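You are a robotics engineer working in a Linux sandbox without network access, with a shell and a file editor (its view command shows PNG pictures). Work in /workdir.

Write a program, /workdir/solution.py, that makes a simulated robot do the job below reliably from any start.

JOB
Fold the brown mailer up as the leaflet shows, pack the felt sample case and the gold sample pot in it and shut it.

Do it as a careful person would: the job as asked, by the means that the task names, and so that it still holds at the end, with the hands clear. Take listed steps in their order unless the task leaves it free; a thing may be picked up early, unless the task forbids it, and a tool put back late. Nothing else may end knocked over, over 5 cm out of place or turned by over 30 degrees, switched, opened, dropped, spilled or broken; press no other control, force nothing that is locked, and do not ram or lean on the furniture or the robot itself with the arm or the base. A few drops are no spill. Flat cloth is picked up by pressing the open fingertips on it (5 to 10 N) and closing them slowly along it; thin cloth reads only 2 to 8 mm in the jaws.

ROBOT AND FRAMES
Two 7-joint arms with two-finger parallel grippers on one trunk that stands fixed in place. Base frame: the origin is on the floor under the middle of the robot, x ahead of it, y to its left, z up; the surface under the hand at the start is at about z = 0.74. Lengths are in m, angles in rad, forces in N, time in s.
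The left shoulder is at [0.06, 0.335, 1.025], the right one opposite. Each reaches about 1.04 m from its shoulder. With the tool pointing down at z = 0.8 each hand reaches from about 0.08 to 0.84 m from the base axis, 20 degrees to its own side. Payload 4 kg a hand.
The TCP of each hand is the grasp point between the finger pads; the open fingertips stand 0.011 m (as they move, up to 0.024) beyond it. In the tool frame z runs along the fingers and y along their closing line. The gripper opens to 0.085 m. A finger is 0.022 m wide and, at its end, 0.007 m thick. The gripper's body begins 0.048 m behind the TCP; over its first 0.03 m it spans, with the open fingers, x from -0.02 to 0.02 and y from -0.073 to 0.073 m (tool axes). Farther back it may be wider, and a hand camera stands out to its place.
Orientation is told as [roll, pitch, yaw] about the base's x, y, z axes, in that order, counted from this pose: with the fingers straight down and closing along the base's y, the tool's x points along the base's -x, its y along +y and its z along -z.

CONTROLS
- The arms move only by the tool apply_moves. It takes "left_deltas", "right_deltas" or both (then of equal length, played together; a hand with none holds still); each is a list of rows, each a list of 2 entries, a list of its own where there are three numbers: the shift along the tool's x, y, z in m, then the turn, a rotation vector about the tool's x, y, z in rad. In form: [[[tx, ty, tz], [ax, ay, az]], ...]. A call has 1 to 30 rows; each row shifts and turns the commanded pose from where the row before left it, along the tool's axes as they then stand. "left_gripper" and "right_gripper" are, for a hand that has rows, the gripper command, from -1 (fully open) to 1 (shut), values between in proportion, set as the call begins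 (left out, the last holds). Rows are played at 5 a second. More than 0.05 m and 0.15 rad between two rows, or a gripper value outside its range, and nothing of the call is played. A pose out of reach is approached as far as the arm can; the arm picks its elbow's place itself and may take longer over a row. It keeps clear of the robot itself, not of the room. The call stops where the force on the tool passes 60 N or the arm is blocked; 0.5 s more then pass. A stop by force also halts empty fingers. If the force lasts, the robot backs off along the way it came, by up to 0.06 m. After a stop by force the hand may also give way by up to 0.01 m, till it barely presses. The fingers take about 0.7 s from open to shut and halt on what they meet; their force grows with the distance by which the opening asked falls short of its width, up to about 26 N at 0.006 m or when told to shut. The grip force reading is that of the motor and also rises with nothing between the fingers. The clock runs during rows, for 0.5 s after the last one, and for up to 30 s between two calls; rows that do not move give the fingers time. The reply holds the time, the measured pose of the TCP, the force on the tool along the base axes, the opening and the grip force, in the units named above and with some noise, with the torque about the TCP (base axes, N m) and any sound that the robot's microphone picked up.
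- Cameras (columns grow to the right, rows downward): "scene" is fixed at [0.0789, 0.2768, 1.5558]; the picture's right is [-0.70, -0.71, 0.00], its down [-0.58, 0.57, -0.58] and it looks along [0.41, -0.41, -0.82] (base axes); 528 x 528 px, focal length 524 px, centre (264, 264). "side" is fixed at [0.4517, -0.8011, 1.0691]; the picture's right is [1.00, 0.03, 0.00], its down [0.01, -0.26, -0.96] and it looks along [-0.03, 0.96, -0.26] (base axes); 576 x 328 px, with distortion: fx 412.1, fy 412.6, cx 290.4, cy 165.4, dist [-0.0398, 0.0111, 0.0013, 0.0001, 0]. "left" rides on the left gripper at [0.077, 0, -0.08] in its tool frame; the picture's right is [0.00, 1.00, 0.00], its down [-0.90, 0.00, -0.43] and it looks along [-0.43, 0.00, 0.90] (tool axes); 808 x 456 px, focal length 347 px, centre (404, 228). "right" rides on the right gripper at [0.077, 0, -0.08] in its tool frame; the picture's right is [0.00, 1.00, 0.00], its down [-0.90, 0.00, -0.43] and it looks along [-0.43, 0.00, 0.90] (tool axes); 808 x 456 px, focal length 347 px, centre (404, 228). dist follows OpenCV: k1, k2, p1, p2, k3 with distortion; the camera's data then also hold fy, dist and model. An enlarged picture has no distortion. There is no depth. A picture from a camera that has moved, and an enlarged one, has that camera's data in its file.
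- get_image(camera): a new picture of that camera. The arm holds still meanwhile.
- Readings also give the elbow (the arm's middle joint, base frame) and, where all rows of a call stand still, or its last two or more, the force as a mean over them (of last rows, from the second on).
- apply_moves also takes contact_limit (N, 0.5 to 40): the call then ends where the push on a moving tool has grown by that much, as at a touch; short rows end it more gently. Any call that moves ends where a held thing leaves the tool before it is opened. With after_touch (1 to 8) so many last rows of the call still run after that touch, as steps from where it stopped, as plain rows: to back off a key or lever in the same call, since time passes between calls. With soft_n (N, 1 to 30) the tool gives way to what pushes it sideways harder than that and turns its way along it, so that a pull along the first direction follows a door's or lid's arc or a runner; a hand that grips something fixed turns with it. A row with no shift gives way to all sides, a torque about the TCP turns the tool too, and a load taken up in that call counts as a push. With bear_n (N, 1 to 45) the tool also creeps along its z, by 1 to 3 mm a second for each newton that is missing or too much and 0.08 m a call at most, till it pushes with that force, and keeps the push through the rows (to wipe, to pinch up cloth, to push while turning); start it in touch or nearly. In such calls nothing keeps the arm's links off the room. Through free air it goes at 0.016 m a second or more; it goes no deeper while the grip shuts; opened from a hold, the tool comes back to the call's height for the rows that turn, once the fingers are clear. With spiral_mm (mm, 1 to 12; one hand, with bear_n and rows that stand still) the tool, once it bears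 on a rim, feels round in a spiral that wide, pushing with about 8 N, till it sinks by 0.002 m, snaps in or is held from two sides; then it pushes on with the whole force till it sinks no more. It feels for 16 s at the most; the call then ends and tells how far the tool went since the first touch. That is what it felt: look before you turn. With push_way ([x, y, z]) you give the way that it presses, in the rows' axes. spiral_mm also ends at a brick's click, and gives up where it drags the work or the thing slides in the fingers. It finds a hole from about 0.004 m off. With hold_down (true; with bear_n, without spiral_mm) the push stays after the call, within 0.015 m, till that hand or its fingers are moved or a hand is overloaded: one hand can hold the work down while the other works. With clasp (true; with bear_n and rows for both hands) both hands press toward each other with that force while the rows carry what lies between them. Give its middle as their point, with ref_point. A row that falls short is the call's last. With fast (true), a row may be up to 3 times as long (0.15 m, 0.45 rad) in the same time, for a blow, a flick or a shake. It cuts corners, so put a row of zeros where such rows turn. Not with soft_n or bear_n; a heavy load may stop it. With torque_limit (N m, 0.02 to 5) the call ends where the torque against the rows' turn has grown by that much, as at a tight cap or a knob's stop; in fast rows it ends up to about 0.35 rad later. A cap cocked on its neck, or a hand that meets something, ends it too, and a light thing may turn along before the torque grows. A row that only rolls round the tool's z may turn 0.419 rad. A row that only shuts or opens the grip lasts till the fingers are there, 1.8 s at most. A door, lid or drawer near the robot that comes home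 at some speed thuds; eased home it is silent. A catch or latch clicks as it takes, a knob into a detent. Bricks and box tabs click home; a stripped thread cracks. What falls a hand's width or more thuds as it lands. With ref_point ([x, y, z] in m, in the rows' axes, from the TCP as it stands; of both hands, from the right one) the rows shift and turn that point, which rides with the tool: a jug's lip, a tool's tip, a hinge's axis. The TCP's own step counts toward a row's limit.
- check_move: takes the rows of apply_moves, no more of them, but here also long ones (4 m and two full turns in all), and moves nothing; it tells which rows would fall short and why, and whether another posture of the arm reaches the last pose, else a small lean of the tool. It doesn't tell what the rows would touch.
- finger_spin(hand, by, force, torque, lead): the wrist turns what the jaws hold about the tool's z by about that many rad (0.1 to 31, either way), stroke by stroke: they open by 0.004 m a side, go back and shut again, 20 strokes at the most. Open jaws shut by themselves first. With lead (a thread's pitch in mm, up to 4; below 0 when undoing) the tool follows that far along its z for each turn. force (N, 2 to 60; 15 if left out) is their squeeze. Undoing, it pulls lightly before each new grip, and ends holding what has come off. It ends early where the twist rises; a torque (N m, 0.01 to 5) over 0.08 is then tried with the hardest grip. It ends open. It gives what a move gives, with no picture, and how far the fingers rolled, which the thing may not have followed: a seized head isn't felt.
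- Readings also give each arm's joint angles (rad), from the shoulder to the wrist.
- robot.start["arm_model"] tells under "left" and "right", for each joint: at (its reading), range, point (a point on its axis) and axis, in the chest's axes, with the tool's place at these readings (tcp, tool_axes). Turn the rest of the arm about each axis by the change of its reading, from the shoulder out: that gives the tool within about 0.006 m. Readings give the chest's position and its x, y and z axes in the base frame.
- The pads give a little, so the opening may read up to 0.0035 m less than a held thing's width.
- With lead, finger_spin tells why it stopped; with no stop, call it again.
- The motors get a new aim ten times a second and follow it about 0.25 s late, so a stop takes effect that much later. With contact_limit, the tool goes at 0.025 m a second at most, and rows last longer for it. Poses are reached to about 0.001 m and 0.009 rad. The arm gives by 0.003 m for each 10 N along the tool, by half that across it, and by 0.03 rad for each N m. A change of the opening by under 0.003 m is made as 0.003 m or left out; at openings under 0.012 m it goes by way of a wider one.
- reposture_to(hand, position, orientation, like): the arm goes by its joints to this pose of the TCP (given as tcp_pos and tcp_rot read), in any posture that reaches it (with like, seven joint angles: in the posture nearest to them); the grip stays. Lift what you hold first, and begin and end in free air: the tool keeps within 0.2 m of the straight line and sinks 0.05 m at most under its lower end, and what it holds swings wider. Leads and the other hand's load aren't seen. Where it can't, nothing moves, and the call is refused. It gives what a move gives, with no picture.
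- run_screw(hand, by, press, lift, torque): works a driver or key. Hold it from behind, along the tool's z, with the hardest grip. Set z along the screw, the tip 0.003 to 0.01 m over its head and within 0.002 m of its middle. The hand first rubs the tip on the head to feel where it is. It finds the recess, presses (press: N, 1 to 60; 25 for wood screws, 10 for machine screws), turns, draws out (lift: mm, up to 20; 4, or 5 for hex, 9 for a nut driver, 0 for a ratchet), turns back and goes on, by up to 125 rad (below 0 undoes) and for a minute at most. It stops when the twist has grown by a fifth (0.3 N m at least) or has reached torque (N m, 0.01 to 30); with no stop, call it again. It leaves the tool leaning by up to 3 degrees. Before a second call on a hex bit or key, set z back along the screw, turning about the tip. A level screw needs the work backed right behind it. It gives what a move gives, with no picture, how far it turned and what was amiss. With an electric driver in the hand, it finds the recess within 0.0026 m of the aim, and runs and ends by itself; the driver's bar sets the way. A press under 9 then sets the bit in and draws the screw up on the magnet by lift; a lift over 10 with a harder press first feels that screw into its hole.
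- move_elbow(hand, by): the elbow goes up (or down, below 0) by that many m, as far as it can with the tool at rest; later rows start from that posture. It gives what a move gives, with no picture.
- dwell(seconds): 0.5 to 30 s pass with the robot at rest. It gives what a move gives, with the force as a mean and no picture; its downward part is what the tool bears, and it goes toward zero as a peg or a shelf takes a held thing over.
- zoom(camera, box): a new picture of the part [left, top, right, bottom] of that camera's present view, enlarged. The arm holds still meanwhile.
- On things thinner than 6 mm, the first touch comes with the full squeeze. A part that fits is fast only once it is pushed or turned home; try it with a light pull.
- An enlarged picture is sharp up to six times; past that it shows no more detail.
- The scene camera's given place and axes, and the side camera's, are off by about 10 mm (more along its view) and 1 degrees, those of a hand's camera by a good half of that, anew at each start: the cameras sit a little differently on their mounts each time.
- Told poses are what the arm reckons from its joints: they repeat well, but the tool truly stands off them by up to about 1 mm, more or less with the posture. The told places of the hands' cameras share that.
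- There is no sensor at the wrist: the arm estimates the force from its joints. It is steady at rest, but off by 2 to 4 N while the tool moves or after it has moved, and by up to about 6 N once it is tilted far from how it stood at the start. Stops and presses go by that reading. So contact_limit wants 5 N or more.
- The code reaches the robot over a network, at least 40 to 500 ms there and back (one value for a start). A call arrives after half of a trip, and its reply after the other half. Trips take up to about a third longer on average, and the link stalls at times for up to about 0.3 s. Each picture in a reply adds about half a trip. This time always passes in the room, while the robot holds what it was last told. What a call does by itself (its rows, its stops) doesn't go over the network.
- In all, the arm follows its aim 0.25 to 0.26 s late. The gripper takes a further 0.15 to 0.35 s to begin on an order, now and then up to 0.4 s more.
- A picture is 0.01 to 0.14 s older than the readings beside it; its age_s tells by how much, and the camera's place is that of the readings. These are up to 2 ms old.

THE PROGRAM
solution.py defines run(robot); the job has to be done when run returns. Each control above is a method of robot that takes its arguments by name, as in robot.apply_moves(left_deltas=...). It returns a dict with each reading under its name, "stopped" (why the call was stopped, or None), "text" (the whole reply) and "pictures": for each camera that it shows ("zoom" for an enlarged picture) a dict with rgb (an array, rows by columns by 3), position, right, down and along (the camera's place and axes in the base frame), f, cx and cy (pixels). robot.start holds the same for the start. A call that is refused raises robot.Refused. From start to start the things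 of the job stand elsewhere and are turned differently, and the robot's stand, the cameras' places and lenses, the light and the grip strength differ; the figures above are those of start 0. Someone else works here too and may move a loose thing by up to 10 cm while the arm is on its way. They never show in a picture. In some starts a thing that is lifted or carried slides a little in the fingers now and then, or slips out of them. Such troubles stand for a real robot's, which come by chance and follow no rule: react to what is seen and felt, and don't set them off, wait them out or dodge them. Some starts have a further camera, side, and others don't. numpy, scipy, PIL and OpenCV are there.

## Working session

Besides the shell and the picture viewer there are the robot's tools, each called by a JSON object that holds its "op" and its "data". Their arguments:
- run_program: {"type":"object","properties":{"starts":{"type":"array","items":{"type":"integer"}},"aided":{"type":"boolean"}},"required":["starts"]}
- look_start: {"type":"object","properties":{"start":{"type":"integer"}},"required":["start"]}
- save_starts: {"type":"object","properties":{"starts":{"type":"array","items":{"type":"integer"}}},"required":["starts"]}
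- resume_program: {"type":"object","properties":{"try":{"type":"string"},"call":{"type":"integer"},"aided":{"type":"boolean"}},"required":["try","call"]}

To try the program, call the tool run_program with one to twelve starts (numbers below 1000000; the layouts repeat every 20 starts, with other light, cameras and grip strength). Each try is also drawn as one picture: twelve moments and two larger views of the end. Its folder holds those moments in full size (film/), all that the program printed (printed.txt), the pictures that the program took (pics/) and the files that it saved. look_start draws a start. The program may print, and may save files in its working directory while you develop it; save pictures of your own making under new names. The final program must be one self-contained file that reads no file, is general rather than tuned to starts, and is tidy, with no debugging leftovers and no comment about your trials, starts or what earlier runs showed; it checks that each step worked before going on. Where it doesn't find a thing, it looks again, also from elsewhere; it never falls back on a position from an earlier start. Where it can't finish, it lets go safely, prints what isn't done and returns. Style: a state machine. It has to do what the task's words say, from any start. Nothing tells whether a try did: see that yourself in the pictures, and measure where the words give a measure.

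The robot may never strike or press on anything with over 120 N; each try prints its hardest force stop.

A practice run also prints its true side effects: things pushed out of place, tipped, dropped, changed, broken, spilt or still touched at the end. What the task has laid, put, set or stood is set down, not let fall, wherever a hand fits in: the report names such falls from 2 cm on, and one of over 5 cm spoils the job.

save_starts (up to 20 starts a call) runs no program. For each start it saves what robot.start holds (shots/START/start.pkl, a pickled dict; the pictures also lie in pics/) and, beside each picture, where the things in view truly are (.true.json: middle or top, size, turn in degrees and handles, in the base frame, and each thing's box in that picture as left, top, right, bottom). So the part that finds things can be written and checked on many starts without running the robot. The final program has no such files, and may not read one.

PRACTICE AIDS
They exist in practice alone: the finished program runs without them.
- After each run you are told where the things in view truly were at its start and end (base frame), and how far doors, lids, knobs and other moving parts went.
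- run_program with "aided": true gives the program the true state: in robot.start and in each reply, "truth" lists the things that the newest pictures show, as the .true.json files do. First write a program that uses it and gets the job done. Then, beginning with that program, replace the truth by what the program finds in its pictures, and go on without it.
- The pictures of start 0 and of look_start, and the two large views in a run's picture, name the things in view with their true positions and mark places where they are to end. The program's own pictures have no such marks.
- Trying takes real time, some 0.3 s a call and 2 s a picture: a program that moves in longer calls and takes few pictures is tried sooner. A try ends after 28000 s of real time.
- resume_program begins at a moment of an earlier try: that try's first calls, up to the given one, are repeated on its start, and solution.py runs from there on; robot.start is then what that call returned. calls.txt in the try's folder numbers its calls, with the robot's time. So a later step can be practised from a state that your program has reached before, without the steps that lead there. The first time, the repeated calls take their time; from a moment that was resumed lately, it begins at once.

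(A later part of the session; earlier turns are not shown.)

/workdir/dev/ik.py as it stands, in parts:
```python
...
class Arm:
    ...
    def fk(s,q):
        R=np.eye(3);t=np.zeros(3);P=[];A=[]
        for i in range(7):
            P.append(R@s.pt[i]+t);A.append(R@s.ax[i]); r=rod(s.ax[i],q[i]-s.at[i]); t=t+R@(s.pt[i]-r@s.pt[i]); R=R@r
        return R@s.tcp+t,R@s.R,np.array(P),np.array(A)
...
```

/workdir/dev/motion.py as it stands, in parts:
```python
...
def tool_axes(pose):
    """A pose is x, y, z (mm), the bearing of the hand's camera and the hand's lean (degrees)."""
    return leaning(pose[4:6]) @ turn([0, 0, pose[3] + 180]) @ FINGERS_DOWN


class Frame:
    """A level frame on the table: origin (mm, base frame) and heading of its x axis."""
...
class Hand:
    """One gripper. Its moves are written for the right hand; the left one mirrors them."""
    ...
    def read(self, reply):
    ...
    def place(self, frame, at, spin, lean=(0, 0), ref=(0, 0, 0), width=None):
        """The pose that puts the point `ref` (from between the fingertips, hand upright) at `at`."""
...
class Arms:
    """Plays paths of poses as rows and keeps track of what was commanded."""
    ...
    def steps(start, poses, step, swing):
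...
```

{"op": "run_program", "data": {"starts": [14,17], "aided": true}}

```text
start 14: the program ran to its end; ended at 37 s after 20 calls; force stops 0; side effects: none; picture: runs/030_start14/film.png
truly, at the start (base frame, m): brown mailer middle [0.466, -0.018, 0.741], turned -97.0 degrees; felt sample case middle [0.491, 0.345, 0.748], turned 49.0 degrees; brown mailer inside top [0.47, -0.018, 0.743], turned -97.0 degrees; gold sample pot middle [0.426, -0.306, 0.748], turned 153.0 degrees; brown mailer left inner wall middle [0.488, 0.169, 0.741], turned to 0.0 degrees (shut 90.0, open 0.0); brown mailer left wall top middle [0.484, 0.137, 0.741], turned to 0.0 degrees (shut 90.0, open 0.0); brown mailer left outer wall middle [0.481, 0.105, 0.741], turned to -0.0 degrees (shut 90.0, open 0.0); brown mailer left back ear middle [0.564, 0.087, 0.741], turned to 0.0 degrees (shut 90.0, open 0.0); brown mailer left front ear middle [0.396, 0.106, 0.741], turned to -0.0 degrees (shut 90.0, open 0.0); brown mailer left lid wing middle [0.649, 0.066, 0.741], turned to 0.0 degrees (shut 90.0, open 0.0); brown mailer right inner wall middle [0.445, -0.205, 0.741], turned to 0.0 degrees (shut 90.0, open 0.0); brown mailer right wall top middle [0.448, -0.172, 0.741], turned to 0.0 degrees (shut 90.0, open 0.0); brown mailer back wall middle [0.552, -0.028, 0.741], turned to -0.0 degrees (shut 90.0, open 0.0); brown mailer right outer wall middle [0.452, -0.14, 0.741], turned to -0.0 degrees (shut 90.0, open 0.0); brown mailer right back ear middle [0.537, -0.141, 0.741], turned to 0.0 degrees (shut 90.0, open 0.0); brown mailer front wall middle [0.381, -0.008, 0.741], turned to 0.0 degrees (shut 90.0, open 0.0)
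truly, at the end (base frame, m): brown mailer middle [0.466, -0.018, 0.741], turned -97.0 degrees; felt sample case middle [0.491, 0.345, 0.748], turned 49.0 degrees; brown mailer inside top [0.47, -0.018, 0.743], turned -97.0 degrees; gold sample pot middle [0.426, -0.306, 0.748], turned 153.0 degrees; brown mailer right inner wall middle [0.445, -0.205, 0.741], turned to 0.0 degrees (shut 90.0, open 0.0); brown mailer right wall top middle [0.448, -0.172, 0.741], turned to 0.0 degrees (shut 90.0, open 0.0); brown mailer right outer wall middle [0.452, -0.14, 0.741], turned to -0.0 degrees (shut 90.0, open 0.0); brown mailer right back ear middle [0.537, -0.141, 0.741], turned to 0.0 degrees (shut 90.0, open 0.0); brown mailer right front ear middle [0.369, -0.122, 0.741], turned to -0.0 degrees (shut 90.0, open 0.0); brown mailer left inner wall middle [0.488, 0.169, 0.741], turned to 0.0 degrees (shut 90.0, open 0.0); brown mailer left wall top middle [0.484, 0.137, 0.741], turned to 0.0 degrees (shut 90.0, open 0.0); brown mailer right lid wing middle [0.625, -0.14, 0.741], turned to 0.0 degrees (shut 90.0, open 0.0); brown mailer left outer wall middle [0.481, 0.105, 0.741], turned to -0.0 degrees (shut 90.0, open 0.0); brown mailer left back ear middle [0.564, 0.087, 0.741], turned to 0.0 degrees (shut 90.0, open 0.0); brown mailer back wall middle [0.552, -0.028, 0.741], turned to -0.0 degrees (shut 90.0, open 0.0); brown mailer front wall middle [0.381, -0.008, 0.741], turned to 0.0 degrees (shut 90.0, open 0.0)
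truly, parts that move: brown mailer left inner wall turns from 90 (shut) to 0 (open) degrees: 0 at the start, 0 to 0 on the way, 0 at the end; brown mailer left wall top turns from 90 (shut) to 0 (open) degrees: 0 at the start, 0 to 0 on the way, 0 at the end; brown mailer left outer wall turns from 90 (shut) to 0 (open) degrees: -0 at the start, -0 to -0 on the way, -0 at the end; brown mailer left back ear turns from 90 (shut) to 0 (open) degrees: 0 at the start, 0 to 0 on the way, 0 at the end; brown mailer left front ear turns from 90 (shut) to 0 (open) degrees: -0 at the start, -0 to -0 on the way, -0 at the end; brown mailer left lid wing turns from 90 (shut) to 0 (open) degrees: 0 at the start, 0 to 0 on the way, 0 at the end; brown mailer right inner wall turns from 90 (shut) to 0 (open) degrees: 0 at the start, 0 to 0 on the way, 0 at the end; brown mailer right wall top turns from 90 (shut) to 0 (open) degrees: 0 at the start, 0 to 0 on the way, 0 at the end
97.0, 37.0, 63.0, 116.0])
moved t3.8 ([450.0, -199.0, 850.0, -180.0, -0.0, 0.0], [319.0, -416.0, 1345.0], [-17.0, 41.0, -54.0, 108.0, 42.0, 53.0, 122.0])
moved t5.0 ([451.0, -299.0, 799.0, -180.0, -0.0, -0.0], [312.0, -478.0, 1328.0], [-29.0, 45.0, -50.0, 115.0, 49.0, 45.0, 129.0])
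still t8.4 ([451.0, -300.0, 800.0, -180.0, -0.0, -0.0], [311.0, -477.0, 1329.0], [-29.0, 44.0, -50.0, 115.0, 50.0, 45.0, 129.0])
elbow up t10.6 ([451.0, -300.0, 800.0, -180.0, -0.0, -0.0], [293.0, -370.0, 1373.0], [-8.0, 34.0, -17.0, 116.0, 19.0, 33.0, 158.0])
still t13.3 ([451.0, -300.0, 800.0, -180.0, -0.0, -0.0], [293.0, -370.0, 1373.0], [-8.0, 34.0, -17.0, 115.0, 19.0, 33.0, 158.0])
z20 t14.1 ([451.0, -300.0, 819.0, -180.0, -0.0, -0.0], [278.0, -373.0, 1382.0], [-10.0, 32.0, -19.0, 115.0, 17.0, 36.0, 159.0])
wiggle t16.8 ([450.0, -300.0, 840.0, -180.0, -0.0, -0.0], [262.0, -373.0, 1391.0], [-10.0, 30.0, -20.0, 114.0, 16.0, 39.0, 160.0])
x100 t18.2 ([551.0, -300.0, 839.0, -180.0, 0.0, 0.0], [322.0, -375.0, 1351.0], [-9.0, 39.0, -19.0, 94.0, 16.0, 50.0, 163.0])
x-100 t19.5 ([450.0, -301.0, 840.0, -180.0, -0.0, 0.0], [261.0, -375.0, 1392.0], [-11.0, 30.0, -21.0, 114.0, 16.0, 39.0, 160.0])
elbow up t21.1 ([450.0, -300.0, 840.0, -180.0, -0.0, -0.0], [257.0, -324.0, 1397.0], [3.0, 28.0, -1.0, 114.0, 1.0, 38.0, 175.0])
lean t23.3 ([450.0, -150.0, 830.0, -180.0, -0.0, -48.0], [318.0, -604.0, 1214.0], [-45.0, 64.0, -61.0, 116.0, 9.0, 25.0, 176.0])
elbow up t24.3 ([450.0, -150.0, 830.0, -180.0, -0.0, -48.0], [318.0, -604.0, 1214.0], [-45.0, 64.0, -61.0, 116.0, 9.0, 25.0, 176.0])
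lean x t25.5 ([550.0, -150.0, 829.0, -180.0, 0.0, -48.0], [357.0, -604.0, 1143.0], [-41.0, 74.0, -70.0, 95.0, 26.0, 41.0, 162.0])
lean x back t26.9 ([450.0, -151.0, 830.0, -180.0, -0.0, -48.0], [314.0, -633.0, 1167.0], [-49.0, 71.0, -70.0, 116.0, 32.0, 28.0, 154.0])
lean 72 t28.4 ([450.0, -150.0, 900.0, -180.0, -0.0, -72.0], [263.0, -698.0, 993.0], [-59.0, 95.0, -87.0, 113.0, 34.0, 39.0, 158.0])
elbow up t30.0 ([450.0, -150.0, 900.0, -180.0, -0.0, -72.0], [268.0, -695.0, 1048.0], [-59.0, 88.0, -79.0, 113.0, 19.0, 35.0, 173.0])
lean 72 in t31.3 ([451.0, -60.0, 900.0, -180.0, -0.0, -72.0], [338.0, -646.0, 1026.0], [-47.0, 91.0, -82.0, 116.0, 36.0, 23.0, 153.0])
upright t34.7 ([450.0, -60.0, 899.0, -180.0, 0.0, 0.0], [335.0, -320.0, 1343.0], [4.0, 42.0, -52.0, 92.0, 36.0, 64.0, 115.0])
out t36.9 ([450.0, -220.0, 899.0, -180.0, -0.0, -10.0], [267.0, -476.0, 1361.0], [-33.0, 38.0, -63.0, 108.0, 31.0, 52.0, 138.0])

start 17: the program ran to its end; ended at 33 s after 20 calls; force stops 0; side effects: none; picture: runs/030_start17/film.png
truly, at the start (base frame, m): brown mailer middle [0.455, -0.051, 0.741], turned -60.0 degrees; felt sample case middle [0.433, 0.269, 0.748], turned -105.0 degrees; brown mailer inside top [0.459, -0.049, 0.743], turned -60.0 degrees; gold sample pot middle [0.542, -0.315, 0.748], turned 82.0 degrees; brown mailer right inner wall middle [0.55, -0.214, 0.741], turned to 0.0 degrees (shut 90.0, open 0.0); brown mailer right front ear middle [0.44, -0.193, 0.741], turned to -0.0 degrees (shut 90.0, open 0.0); brown mailer right wall top middle [0.533, -0.186, 0.741], turned to 0.0 degrees (shut 90.0, open 0.0); brown mailer right outer wall middle [0.517, -0.157, 0.741], turned to -0.0 degrees (shut 90.0, open 0.0); brown mailer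 right back ear middle [0.586, -0.108, 0.741], turned to 0.0 degrees (shut 90.0, open 0.0); brown mailer front wall middle [0.381, -0.094, 0.741], turned to 0.0 degrees (shut 90.0, open 0.0); brown mailer left back ear middle [0.471, 0.091, 0.741], turned to 0.0 degrees (shut 90.0, open 0.0); brown mailer left wall top middle [0.377, 0.084, 0.741], turned to 0.0 degrees (shut 90.0, open 0.0); brown mailer left outer wall middle [0.394, 0.056, 0.741], turned to -0.0 degrees (shut 90.0, open 0.0); brown mailer left inner wall middle [0.361, 0.112, 0.741], turned to 0.0 degrees (shut 90.0, open 0.0); brown mailer left lid wing middle [0.552, 0.125, 0.741], turned to 0.0 degrees (shut 90.0, open 0.0); brown mailer back wall middle [0.53, -0.008, 0.741], turned to -0.0 degrees (shut 90.0, open 0.0)
truly, at the end (base frame, m): brown mailer middle [0.455, -0.051, 0.741], turned -60.0 degrees; felt sample case middle [0.433, 0.269, 0.748], turned -105.0 degrees; brown mailer inside top [0.459, -0.049, 0.743], turned -60.0 degrees; gold sample pot middle [0.542, -0.315, 0.748], turned 82.0 degrees; brown mailer right front ear middle [0.44, -0.193, 0.741], turned to -0.0 degrees (shut 90.0, open 0.0); brown mailer right wall top middle [0.533, -0.186, 0.741], turned to 0.0 degrees (shut 90.0, open 0.0); brown mailer right outer wall middle [0.517, -0.157, 0.741], turned to -0.0 degrees (shut 90.0, open 0.0); brown mailer right inner wall middle [0.55, -0.214, 0.741], turned to 0.0 degrees (shut 90.0, open 0.0); brown mailer front wall middle [0.381, -0.094, 0.741], turned to 0.0 degrees (shut 90.0, open 0.0); brown mailer right back ear middle [0.586, -0.108, 0.741], turned to 0.0 degrees (shut 90.0, open 0.0); brown mailer back wall middle [0.53, -0.008, 0.741], turned to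 -0.0 degrees (shut 90.0, open 0.0); brown mailer left front ear middle [0.325, 0.006, 0.741], turned to -0.0 degrees (shut 90.0, open 0.0); brown mailer right lid wing middle [0.656, -0.055, 0.741], turned to 0.0 degrees (shut 90.0, open 0.0); brown mailer left outer wall middle [0.394, 0.056, 0.741], turned to -0.0 degrees (shut 90.0, open 0.0); brown mailer lid middle [0.603, 0.034, 0.741], turned to -0.0 degrees (shut 90.0, open 0.0); brown mailer left back ear middle [0.471, 0.091, 0.741], turned to 0.0 degrees (shut 90.0, open 0.0)
truly, parts that move: brown mailer right inner wall turns from 90 (shut) to 0 (open) degrees: 0 at the start, 0 to 0 on the way, 0 at the end; brown mailer right front ear turns from 90 (shut) to 0 (open) degrees: -0 at the start, -0 to -0 on the way, -0 at the end; brown mailer right wall top turns from 90 (shut) to 0 (open) degrees: 0 at the start, 0 to 0 on the way, 0 at the end; brown mailer right outer wall turns from 90 (shut) to 0 (open) degrees: -0 at the start, -0 to -0 on the way, -0 at the end; brown mailer right back ear turns from 90 (shut) to 0 (open) degrees: 0 at the start, 0 to 0 on the way, 0 at the end; brown mailer front wall turns from 90 (shut) to 0 (open) degrees: 0 at the start, 0 to 0 on the way, 0 at the end; brown mailer left back ear turns from 90 (shut) to 0 (open) degrees: 0 at the start, 0 to 0 on the way, 0 at the end; brown mailer left wall top turns from 90 (shut) to 0 (open) degrees: 0 at the start, 0 to 0 on the way, 0 at the end
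 97.0, 36.0, 63.0, 117.0])
moved t2.8 ([450.0, -200.0, 850.0, -180.0, -0.0, -0.0], [315.0, -413.0, 1349.0], [-16.0, 40.0, -53.0, 109.0, 41.0, 52.0, 123.0])
moved t4.1 ([450.0, -300.0, 799.0, -180.0, -0.0, -0.0], [310.0, -471.0, 1333.0], [-28.0, 44.0, -48.0, 115.0, 48.0, 44.0, 130.0])
still t6.7 ([450.0, -300.0, 799.0, -180.0, -0.0, 0.0], [310.0, -471.0, 1333.0], [-28.0, 44.0, -48.0, 115.0, 48.0, 44.0, 130.0])
elbow up t9.0 ([450.0, -300.0, 800.0, -180.0, -0.0, -0.0], [290.0, -342.0, 1377.0], [-2.0, 33.0, -8.0, 116.0, 9.0, 31.0, 167.0])
still t11.6 ([450.0, -300.0, 799.0, -180.0, -0.0, -0.0], [290.0, -343.0, 1377.0], [-2.0, 33.0, -8.0, 116.0, 9.0, 31.0, 167.0])
z20 t12.3 ([450.0, -300.0, 820.0, -180.0, -0.0, 0.0], [274.0, -350.0, 1386.0], [-4.0, 31.0, -11.0, 115.0, 10.0, 35.0, 166.0])
wiggle t14.9 ([450.0, -300.0, 840.0, -180.0, -0.0, 0.0], [262.0, -370.0, 1392.0], [-10.0, 30.0, -19.0, 114.0, 15.0, 39.0, 161.0])
x100 t16.2 ([550.0, -300.0, 840.0, -180.0, -0.0, -0.0], [321.0, -373.0, 1352.0], [-8.0, 39.0, -18.0, 94.0, 15.0, 50.0, 164.0])
x-100 t17.4 ([450.0, -300.0, 840.0, -180.0, -0.0, 0.0], [262.0, -379.0, 1391.0], [-12.0, 30.0, -23.0, 114.0, 18.0, 39.0, 158.0])
elbow up t18.7 ([450.0, -300.0, 840.0, -180.0, -0.0, -0.0], [259.0, -346.0, 1395.0], [-3.0, 28.0, -10.0, 114.0, 8.0, 38.0, 168.0])
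lean t20.7 ([450.0, -150.0, 830.0, -180.0, -0.0, -48.0], [318.0, -603.0, 1216.0], [-45.0, 64.0, -61.0, 116.0, 10.0, 25.0, 175.0])
elbow up t21.5 ([450.0, -150.0, 830.0, -180.0, -0.0, -48.0], [318.0, -603.0, 1215.0], [-45.0, 64.0, -61.0, 116.0, 10.0, 24.0, 175.0])
lean x t22.9 ([550.0, -150.0, 830.0, -180.0, 0.0, -48.0], [357.0, -603.0, 1144.0], [-41.0, 74.0, -70.0, 96.0, 26.0, 40.0, 162.0])
lean x back t24.2 ([450.0, -150.0, 830.0, -180.0, -0.0, -48.0], [315.0, -633.0, 1168.0], [-48.0, 71.0, -70.0, 116.0, 33.0, 28.0, 154.0])
lean 72 t25.7 ([450.0, -150.0, 900.0, -180.0, -0.0, -72.0], [263.0, -698.0, 992.0], [-60.0, 95.0, -87.0, 113.0, 35.0, 39.0, 157.0])
elbow up t27.2 ([450.0, -150.0, 900.0, -180.0, -0.0, -72.0], [268.0, -695.0, 1049.0], [-59.0, 88.0, -79.0, 113.0, 19.0, 35.0, 173.0])
lean 72 in t28.5 ([450.0, -60.0, 900.0, -180.0, -0.0, -72.0], [338.0, -646.0, 1027.0], [-47.0, 91.0, -82.0, 116.0, 36.0, 23.0, 153.0])
upright t31.1 ([450.0, -60.0, 900.0, -180.0, 0.0, -0.0], [335.0, -321.0, 1343.0], [3.0, 41.0, -52.0, 92.0, 35.0, 64.0, 115.0])
out t33.2 ([451.0, -220.0, 900.0, -180.0, -0.0, -10.0], [268.0, -475.0, 1361.0], [-33.0, 38.0, -63.0, 108.0, 31.0, 52.0, 138.0])
```

```bash
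cd /workdir; ls -la --time-style=full-iso runs/03[01]*/printed.txt solution.py; cat runs/030*/printed.txt
```

```text
-rw-r--r-- 1 agent agent  2728 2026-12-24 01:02:23.566081268 +0000 runs/030_start14/printed.txt
-rw-r--r-- 1 agent agent  2727 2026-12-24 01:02:19.030081471 +0000 runs/030_start17/printed.txt
-rw-r--r-- 1 agent agent 27756 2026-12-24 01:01:11.034084525 +0000 solution.py
start t0.0 ([490.0, -237.0, 1048.0, -180.0, -0.0, 0.0], [247.0, -436.0, 1387.0], [-27.0, 32.0, -66.0, 83.0, 29.0, 84.0, 142.0])
moved t1.8 ([450.0, -100.0, 900.0, -180.0, -0.0, 0.0], [329.0, -355.0, 1348.0], [-3.0, 41.0, -56.0, 97.0, 37.0, 63.0, 116.0])
moved t3.8 ([450.0, -199.0, 850.0, -180.0, -0.0, 0.0], [319.0, -416.0, 1345.0], [-17.0, 41.0, -54.0, 108.0, 42.0, 53.0, 122.0])
moved t5.0 ([451.0, -299.0, 799.0, -180.0, -0.0, -0.0], [312.0, -478.0, 1328.0], [-29.0, 45.0, -50.0, 115.0, 49.0, 45.0, 129.0])
still t8.4 ([451.0, -300.0, 800.0, -180.0, -0.0, -0.0], [311.0, -477.0, 1329.0], [-29.0, 44.0, -50.0, 115.0, 50.0, 45.0, 129.0])
elbow up t10.6 ([451.0, -300.0, 800.0, -180.0, -0.0, -0.0], [293.0, -370.0, 1373.0], [-8.0, 34.0, -17.0, 116.0, 19.0, 33.0, 158.0])
still t13.3 ([451.0, -300.0, 800.0, -180.0, -0.0, -0.0], [293.0, -370.0, 1373.0], [-8.0, 34.0, -17.0, 115.0, 19.0, 33.0, 158.0])
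z20 t14.1 ([451.0, -300.0, 819.0, -180.0, -0.0, -0.0], [278.0, -373.0, 1382.0], [-10.0, 32.0, -19.0, 115.0, 17.0, 36.0, 159.0])
wiggle t16.8 ([450.0, -300.0, 840.0, -180.0, -0.0, -0.0], [262.0, -373.0, 1391.0], [-10.0, 30.0, -20.0, 114.0, 16.0, 39.0, 160.0])
x100 t18.2 ([551.0, -300.0, 839.0, -180.0, 0.0, 0.0], [322.0, -375.0, 1351.0], [-9.0, 39.0, -19.0, 94.0, 16.0, 50.0, 163.0])
x-100 t19.5 ([450.0, -301.0, 840.0, -180.0, -0.0, 0.0], [261.0, -375.0, 1392.0], [-11.0, 30.0, -21.0, 114.0, 16.0, 39.0, 160.0])
elbow up t21.1 ([450.0, -300.0, 840.0, -180.0, -0.0, -0.0], [257.0, -324.0, 1397.0], [3.0, 28.0, -1.0, 114.0, 1.0, 38.0, 175.0])
lean t23.3 ([450.0, -150.0, 830.0, -180.0, -0.0, -48.0], [318.0, -604.0, 1214.0], [-45.0, 64.0, -61.0, 116.0, 9.0, 25.0, 176.0])
elbow up t24.3 ([450.0, -150.0, 830.0, -180.0, -0.0, -48.0], [318.0, -604.0, 1214.0], [-45.0, 64.0, -61.0, 116.0, 9.0, 25.0, 176.0])
lean x t25.5 ([550.0, -150.0, 829.0, -180.0, 0.0, -48.0], [357.0, -604.0, 1143.0], [-41.0, 74.0, -70.0, 95.0, 26.0, 41.0, 162.0])
lean x back t26.9 ([450.0, -151.0, 830.0, -180.0, -0.0, -48.0], [314.0, -633.0, 1167.0], [-49.0, 71.0, -70.0, 116.0, 32.0, 28.0, 154.0])
lean 72 t28.4 ([450.0, -150.0, 900.0, -180.0, -0.0, -72.0], [263.0, -698.0, 993.0], [-59.0, 95.0, -87.0, 113.0, 34.0, 39.0, 158.0])
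elbow up t30.0 ([450.0, -150.0, 900.0, -180.0, -0.0, -72.0], [268.0, -695.0, 1048.0], [-59.0, 88.0, -79.0, 113.0, 19.0, 35.0, 173.0])
lean 72 in t31.3 ([451.0, -60.0, 900.0, -180.0, -0.0, -72.0], [338.0, -646.0, 1026.0], [-47.0, 91.0, -82.0, 116.0, 36.0, 23.0, 153.0])
upright t34.7 ([450.0, -60.0, 899.0, -180.0, 0.0, 0.0], [335.0, -320.0, 1343.0], [4.0, 42.0, -52.0, 92.0, 36.0, 64.0, 115.0])
out t36.9 ([450.0, -220.0, 899.0, -180.0, -0.0, -10.0], [267.0, -476.0, 1361.0], [-33.0, 38.0, -63.0, 108.0, 31.0, 52.0, 138.0])
start t0.0 ([490.0, -236.0, 1027.0, -180.0, -0.0, 0.0], [249.0, -432.0, 1387.0], [-26.0, 32.0, -63.0, 86.0, 28.0, 80.0, 142.0])
moved t1.6 ([450.0, -100.0, 900.0, -180.0, -0.0, 0.0], [325.0, -350.0, 1351.0], [-3.0, 40.0, -54.0, 97.0, 36.0, 63.0, 117.0])
moved t2.8 ([450.0, -200.0, 850.0, -180.0, -0.0, -0.0], [315.0, -413.0, 1349.0], [-16.0, 40.0, -53.0, 109.0, 41.0, 52.0, 123.0])
moved t4.1 ([450.0, -300.0, 799.0, -180.0, -0.0, -0.0], [310.0, -471.0, 1333.0], [-28.0, 44.0, -48.0, 115.0, 48.0, 44.0, 130.0])
still t6.7 ([450.0, -300.0, 799.0, -180.0, -0.0, 0.0], [310.0, -471.0, 1333.0], [-28.0, 44.0, -48.0, 115.0, 48.0, 44.0, 130.0])
elbow up t9.0 ([450.0, -300.0, 800.0, -180.0, -0.0, -0.0], [290.0, -342.0, 1377.0], [-2.0, 33.0, -8.0, 116.0, 9.0, 31.0, 167.0])
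still t11.6 ([450.0, -300.0, 799.0, -180.0, -0.0, -0.0], [290.0, -343.0, 1377.0], [-2.0, 33.0, -8.0, 116.0, 9.0, 31.0, 167.0])
z20 t12.3 ([450.0, -300.0, 820.0, -180.0, -0.0, 0.0], [274.0, -350.0, 1386.0], [-4.0, 31.0, -11.0, 115.0, 10.0, 35.0, 166.0])
wiggle t14.9 ([450.0, -300.0, 840.0, -180.0, -0.0, 0.0], [262.0, -370.0, 1392.0], [-10.0, 30.0, -19.0, 114.0, 15.0, 39.0, 161.0])
x100 t16.2 ([550.0, -300.0, 840.0, -180.0, -0.0, -0.0], [321.0, -373.0, 1352.0], [-8.0, 39.0, -18.0, 94.0, 15.0, 50.0, 164.0])
x-100 t17.4 ([450.0, -300.0, 840.0, -180.0, -0.0, 0.0], [262.0, -379.0, 1391.0], [-12.0, 30.0, -23.0, 114.0, 18.0, 39.0, 158.0])
elbow up t18.7 ([450.0, -300.0, 840.0, -180.0, -0.0, -0.0], [259.0, -346.0, 1395.0], [-3.0, 28.0, -10.0, 114.0, 8.0, 38.0, 168.0])
lean t20.7 ([450.0, -150.0, 830.0, -180.0, -0.0, -48.0], [318.0, -603.0, 1216.0], [-45.0, 64.0, -61.0, 116.0, 10.0, 25.0, 175.0])
elbow up t21.5 ([450.0, -150.0, 830.0, -180.0, -0.0, -48.0], [318.0, -603.0, 1215.0], [-45.0, 64.0, -61.0, 116.0, 10.0, 24.0, 175.0])
lean x t22.9 ([550.0, -150.0, 830.0, -180.0, 0.0, -48.0], [357.0, -603.0, 1144.0], [-41.0, 74.0, -70.0, 96.0, 26.0, 40.0, 162.0])
lean x back t24.2 ([450.0, -150.0, 830.0, -180.0, -0.0, -48.0], [315.0, -633.0, 1168.0], [-48.0, 71.0, -70.0, 116.0, 33.0, 28.0, 154.0])
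lean 72 t25.7 ([450.0, -150.0, 900.0, -180.0, -0.0, -72.0], [263.0, -698.0, 992.0], [-60.0, 95.0, -87.0, 113.0, 35.0, 39.0, 157.0])
elbow up t27.2 ([450.0, -150.0, 900.0, -180.0, -0.0, -72.0], [268.0, -695.0, 1049.0], [-59.0, 88.0, -79.0, 113.0, 19.0, 35.0, 173.0])
lean 72 in t28.5 ([450.0, -60.0, 900.0, -180.0, -0.0, -72.0], [338.0, -646.0, 1027.0], [-47.0, 91.0, -82.0, 116.0, 36.0, 23.0, 153.0])
upright t31.1 ([450.0, -60.0, 900.0, -180.0, 0.0, -0.0], [335.0, -321.0, 1343.0], [3.0, 41.0, -52.0, 92.0, 35.0, 64.0, 115.0])
out t33.2 ([451.0, -220.0, 900.0, -180.0, -0.0, -10.0], [268.0, -475.0, 1361.0], [-33.0, 38.0, -63.0, 108.0, 31.0, 52.0, 138.0])
```

```bash
cd /workdir; cat > dev/k1.py <<'E'
import sys; sys.path.insert(0,'dev')
from ik import *
from motion import *
D=[([490,-237,1048,-180,0,0],[-27,32,-66,83,29,84,142]),
([450,-100,900,-180,0,0],[-3,41,-56,97,37,63,116]),
([450,-200,850,-180,0,0],[-17,41,-54,108,42,53,122]),
([450,-300,800,-180,0,0],[-29,45,-50,115,49,45,129]),
None,
([450,-300,840,-180,0,0],[-10,30,-20,114,16,39,160]),
([550,-300,840,-180,0,0],[-9,39,-19,94,16,50,163]),
([450,-300,840,-180,0,0],[-11,30,-21,114,16,39,160]),
None,
([450,-300,840,-180,0,0],[3,28,-1,114,1,38,175]),
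([450,-150,830,-180,0,-48],[-45,64,-61,116,9,25,176]),
([550,-150,830,-180,0,-48],[-41,74,-70,95,26,41,162]),
([450,-150,830,-180,0,-48],[-49,71,-70,116,32,28,154]),
([450,-150,900,-180,0,-72],[-59,95,-87,113,34,39,158]),
None,
([450,-150,900,-180,0,-72],[-59,88,-79,113,19,35,173]),
([450,-60,900,-180,0,-72],[-47,91,-82,116,36,23,153]),
([450,-60,900,-180,0,0],[4,42,-52,92,36,64,115]),
([450,-220,900,-180,0,-10],[-33,38,-63,108,31,52,138])]
def follow(a,p,R,W,k0,marg):
    for it in range(3):
        c,C,P,A=a.fk(a.q); J=np.vstack([np.cross(A,c-P).T,0.3*A.T]); e=np.r_[p-c,0.3*Rot.from_matrix(R@C.T).as_rotvec()]
        Ji=(J*W).T@np.linalg.inv((J*W)@J.T+1e-5*np.eye(6)); lo,hi=a.q-a.rng[:,0],a.rng[:,1]-a.q
        g=np.maximum(marg-lo,0)-np.maximum(marg-hi,0)
        a.q=a.q+Ji@e+(np.eye(7)-Ji@J)@g*k0
for W,k0,marg in((np.ones(7),0,0.3),(np.ones(7),0.1,0.3)):
  a=Arm('right'); prev=None
  for d in D:
    if d and prev:
        a.q=np.radians(prev[1])
        for p in Arms.steps(np.array(prev[0],float),[np.array(d[0],float)],22,3.7): follow(a,p[:3]/1000,tool_axes(p),W,k0,marg)
        print(np.degrees(a.q).round(),d[1],(a.fk(a.q)[2][3]-a.fk(np.radians(d[1]))[2][3]).round(3))
    prev=d
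  print()
E
python dev/k1.py
```

```text
[ -4.  41. -56.  97.  38.  63. 116.] [-3, 41, -56, 97, 37, 63, 116] [-0.001 -0.004  0.001]
[-17.  41. -54. 108.  42.  53. 122.] [-17, 41, -54, 108, 42, 53, 122] [ 0.001 -0.001 -0.001]
[-29.  44. -50. 115.  49.  45. 129.] [-29, 45, -50, 115, 49, 45, 129] [-0.002  0.001  0.003]
[ -9.  39. -19.  94.  16.  50. 163.] [-9, 39, -19, 94, 16, 50, 163] [ 0.002  0.    -0.002]
[-10.  30. -20. 113.  16.  39. 161.] [-11, 30, -21, 114, 16, 39, 160] [-0.001  0.002  0.001]
[-35.  52. -41. 116. -35.  30. 218.] [-45, 64, -61, 116, 9, 25, 176] [0.006 0.078 0.073]
[-38.  68. -60.  96.   9.  38. 176.] [-41, 74, -70, 95, 26, 41, 162] [0.    0.024 0.042]
[-48.  69. -68. 116.  28.  27. 158.] [-49, 71, -70, 116, 32, 28, 154] [0.003 0.008 0.011]
[-59.  91. -83. 113.  26.  37. 166.] [-59, 95, -87, 113, 34, 39, 158] [-0.001 -0.002  0.028]
[-47.  86. -77. 116.  19.  21. 169.] [-47, 91, -82, 116, 36, 23, 153] [0.001 0.003 0.035]
[  3.  42. -53.  92.  36.  64. 114.] [4, 42, -52, 92, 36, 64, 115] [-0.001 -0.004  0.001]
[-33.  38. -63. 108.  31.  52. 138.] [-33, 38, -63, 108, 31, 52, 138] [-0.001 -0.001  0.001]

[ -4.  41. -56.  97.  38.  63. 116.] [-3, 41, -56, 97, 37, 63, 116] [-0.001 -0.004  0.001]
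[-17.  41. -54. 108.  42.  53. 122.] [-17, 41, -54, 108, 42, 53, 122] [ 0.001 -0.001 -0.001]
[-29.  44. -50. 115.  49.  45. 129.] [-29, 45, -50, 115, 49, 45, 129] [-0.002  0.001  0.003]
[-10.  40. -21.  94.  17.  50. 162.] [-9, 39, -19, 94, 16, 50, 163] [ 0.003 -0.004 -0.003]
[-11.  30. -22. 113.  17.  40. 159.] [-11, 30, -21, 114, 16, 39, 160] [-0.    -0.001  0.   ]
[-45.  63. -60. 116.   6.  25. 179.] [-45, 64, -61, 116, 9, 25, 176] [-0.001  0.003  0.007]
[-40.  71. -65.  96.  17.  39. 169.] [-41, 74, -70, 95, 26, 41, 162] [-0.     0.01   0.022]
[-48.  70. -68. 116.  29.  27. 157.] [-49, 71, -70, 116, 32, 28, 154] [0.003 0.007 0.009]
[-59.  92. -84. 113.  28.  38. 164.] [-59, 95, -87, 113, 34, 39, 158] [-0.002 -0.002  0.02 ]
[-47.  88. -79. 116.  25.  21. 163.] [-47, 91, -82, 116, 36, 23, 153] [0.    0.001 0.023]
[  3.  42. -53.  92.  36.  64. 114.] [4, 42, -52, 92, 36, 64, 115] [-0.001 -0.004  0.001]
[-33.  38. -63. 108.  31.  52. 138.] [-33, 38, -63, 108, 31, 52, 138] [-0.001 -0.001  0.001]
```

```bash
cd /workdir; cat >> dev/k1.py <<'E'
for marg in (0.3,0.4,0.5,0.6):
  out=[]
  for k0 in (0.02,0.05,0.1,0.2,0.4):
    a=Arm('right'); prev=None; E=[]
    for d in D:
        if d and prev:
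            a.q=np.radians(prev[1])
            for p in Arms.steps(np.array(prev[0],float),[np.array(d[0],float)],22,3.7): follow(a,p[:3]/1000,tool_axes(p),np.ones(7),k0,marg)
            E.append(np.linalg.norm(a.fk(a.q)[2][3]-a.fk(np.radians(d[1]))[2][3]))
        prev=d
    out.append(np.round(1000*np.sqrt(np.mean(np.square(E))),1))
  print(marg,out)
E
python dev/k1.py | tail -4
```

```text
0.3 [np.float64(28.0), np.float64(19.4), np.float64(12.2), np.float64(10.4), np.float64(12.8)]
0.4 [np.float64(26.4), np.float64(16.2), np.float64(8.7), np.float64(13.2), np.float64(21.1)]
0.5 [np.float64(24.9), np.float64(13.3), np.float64(9.1), np.float64(21.1), np.float64(33.5)]
0.6 [np.float64(23.3), np.float64(11.1), np.float64(13.4), np.float64(30.6), np.float64(46.9)]
```

```bash
cd /workdir; python - <<'E'
s=open('dev/ik.py').read()
i=s.index('    def follow')
s=s[:i]+'''    def follow(s,p,R,n=6,k0=0.1):
        for k in range(n):
            c,C,P,A=s.fk(s.q); J=np.vstack([np.cross(A,c-P).T,0.3*A.T]); e=np.r_[p-c,0.3*Rot.from_matrix(R@C.T).as_rotvec()]
            lo,hi=s.q-s.rng[:,0],s.rng[:,1]-s.q
            g=np.maximum(0.45-lo,0)-np.maximum(0.45-hi,0)
            W=np.ones(7)
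            for _ in range(2):
                Jw=J*W; Ji=Jw.T@np.linalg.inv(Jw@Jw.T+1e-5*np.eye(6)); dq=W*(Ji@e+(np.eye(7)-Ji@Jw)@g*k0*(k>0 or 0)*(s.moving if k else 0))
                W[(s.q+dq<s.rng[:,0])|(s.q+dq>s.rng[:,1])]=0
            if k==0: s.moving=min(1.2,np.linalg.norm(e)/0.01)
            s.q=np.clip(s.q+np.clip(dq,-.2,.2),*s.rng.T)
        c,C,P,A=s.fk(s.q); s.P=P
        return np.linalg.norm(p-c)+0.3*Rot.from_matrix(R@C.T).magnitude()
    def swivel(s,d):
        c,C,P,A=s.fk(s.q); J=np.vstack([np.cross(A,c-P).T,0.3*A.T]); n=np.linalg.svd(J)[2][-1]
        v=np.cross(A[:3],P[3]-P[:3]).T@n[:3]; q=s.q.copy()
        s.q=s.q+n*0.03*np.sign(v@d); r=s.rng; s.rng=r*[[2,2]]; s.rng[3]=[-1,4]; s.follow(c,C,3,0); s.rng=r
        if (s.q<r[:,0]).any() or (s.q>r[:,1]).any() or (s.P[3]-P[3])@d<=0: s.q=q; s.P=P; return False
        return True
'''
open('dev/ik.py','w').write(s)
E
cat > dev/k2.py <<'E'
import sys; sys.path.insert(0,'dev')
from ik import *
from motion import *
H=Hand('left')
def go(a,p0,p1):
    for p in Arms.steps(p0,[p1],45,7.5): e=a.follow(p[:3]/1000,tool_axes(p))
    return e
K={'holder':((28,-10,3),-90,(12,-3),0),'slide':((180,-15,3),-90,(12,0),0),'slideO':((180,-15,3),-360,(12,0),0),'swinghold':((180,10,3),-360,(25,0),50),'lift':((175,-12,0),-90,(4,0),85),'behind':((225,-12,10),-90,(25,-12),0),'behind15':((225,-12,10),-90,(15,-12),0),'behind-110':((225,-12,10),-110,(20,-12),0),'spread':((145,-12,72),-90,(18,-12),0),
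'over':((95,-12,72),-90,(22,-12),72),'astride':((84,-14,59),-90,(28,-14),53),'helper':((-88,28,63),-90,(50,-14),0),'ear48':((160,105,14),-100,(48,0),0),'earOut':((150,105,14),-360,(32,0),0),'earIn':((150,105,14),-180,(42,0),0),'wingIn':((150,56,124),-180,(72,0),48),'wingOut':((150,56,124),-360,(50,0),48),'case':((300,0,8),-180,(0,0),60)}
for k,(at,spin,lean,w) in K.items():
    out=[]
    for y in(0,-40,-100,-150):
        a=Arm('left'); p0=np.array([489.6,301.7,1000.5,-180,0,0]); F=Frame(460,y,740,-90); p=H.place(F,at,spin,lean,width=w)
        p1=np.array([450,50,1000,p[3],0,0]); go(a,p0,p1); e=go(a,p1,p); nat=a.P[3][1]; q7=a.q[6]; best={}
        for _ in range(80):
            if a.q[6]<np.radians(158): best[158]=a.P[3][1]
            if not a.swivel(np.array([0,-1.,0])) or a.P[3][1]<0.25: break
        out.append(f'w{a.P[5][1]*1000:4.0f} nat{nat*1000:4.0f}(q7 {np.degrees(q7):4.0f}) min{best.get(158,np.nan)*1000:4.0f}/{a.P[3][1]*1000:4.0f}'+('!' if e>0.003 else ' '))
    print(f'{k:11s}',' | '.join(out))
E
python dev/k2.py
```

```text
holder      w  97 nat 279(q7  117) min 252/ 250  | w  57 nat 251(q7  114) min 251/ 249  | w  -3 nat 211(q7  110) min 211/ 209  | w -53 nat 178(q7  108) min 178/ 176 
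slide       w 249 nat 403(q7  138) min 361/ 327  | w 209 nat 372(q7  133) min 321/ 288  | w 149 nat 327(q7  126) min 263/ 249  | w  99 nat 290(q7  121) min 251/ 249 
slideO      w 250 nat 291(q7  -78) min 251/ 248  | w 210 nat 265(q7  -85) min 250/ 248  | w 150 nat 225(q7  -94) min 225/ 223  | w 100 nat 193(q7 -102) min 193/ 191 
swinghold   w 320 nat 369(q7  -55) min 254/ 250  | w 280 nat 347(q7  -61) min 252/ 248  | w 221 nat 309(q7  -69) min 253/ 250  | w 171 nat 275(q7  -76) min 250/ 247 
lift        w 197 nat 346(q7  127) min 273/ 249  | w 157 nat 318(q7  122) min 252/ 250  | w  97 nat 277(q7  117) min 250/ 248  | w  47 nat 244(q7  114) min 244/ 241 
behind      w 365 nat 506(q7  153) min 506/ 503  | w 325 nat 457(q7  146) min 251/ 246  | w 265 nat 381(q7  134) min 251/ 247  | w 215 nat 321(q7  124) min 250/ 247 
behind15    w 311 nat 404(q7  136) min 400/ 398  | w 271 nat 360(q7  128) min 358/ 358  | w 211 nat 301(q7  116) min 299/ 298  | w 161 nat 262(q7  108) min 251/ 250 
behind-110  w 338 nat 453(q7  132) min 451/ 449  | w 298 nat 407(q7  124) min 253/ 249  | w 238 nat 339(q7  112) min 251/ 247  | w 188 nat 289(q7  103) min 250/ 247 
spread      w 247 nat 390(q7  134) min 367/ 352  | w 207 nat 358(q7  125) min 327/ 312  | w 147 nat 310(q7  115) min 268/ 252  | w  97 nat 275(q7  108) min 250/ 249 
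over        w 216 nat 365(q7  129) min 349/ 339  | w 176 nat 330(q7  120) min 309/ 300  | w 116 nat 280(q7  112) min 251/ 250  | w  66 nat 245(q7  106) min 245/ 244 
astride     w 237 nat 373(q7  131) min 251/ 248  | w 197 nat 327(q7  123) min 251/ 248  | w 137 nat 268(q7  112) min 251/ 250  | w  87 nat 228(q7  104) min 228/ 227 
helper      w 165 nat 365(q7  138) min 252/ 248  | w 125 nat 317(q7  132) min 251/ 247  | w  65 nat 252(q7  124) min 252/ 250  | w  15 nat 205(q7  118) min 205/ 203 
ear48       w 408 nat 605(q7  164) min nan/ 585  | w 368 nat 579(q7  162) min nan/ 557  | w 308 nat 536(q7  158) min nan/ 510  | w 258 nat 495(q7  155) min 493/ 467 
earOut      w 328 nat 365(q7  -59) min 251/ 247  | w 288 nat 344(q7  -63) min 251/ 247  | w 228 nat 310(q7  -69) min 252/ 248  | w 178 nat 280(q7  -75) min 252/ 248 
earIn       w 373 nat 520(q7  102) min 251/ 247  | w 333 nat 497(q7   98) min 251/ 247  | w 273 nat 458(q7   92) min 251/ 247  | w 223 nat 422(q7   87) min 252/ 248 
wingIn      w 465 nat 626(q7  127) min 432/ 306  | w 425 nat 615(q7  125) min 413/ 297  | w 365 nat 593(q7  122) min 388/ 289  | w 315 nat 568(q7  118) min 362/ 286 
wingOut     w 404 nat 406(q7  -42) min 251/ 247  | w 364 nat 390(q7  -43) min 250/ 246  | w 304 nat 366(q7  -47) min 251/ 247  | w 254 nat 346(q7  -50) min 253/ 249 
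case        w 299 nat 364(q7   67) min 250/ 247  | w 259 nat 339(q7   61) min 251/ 249  | w 199 nat 301(q7   54) min 251/ 249  | w 149 nat 271(q7   48) min 250/ 248 
```

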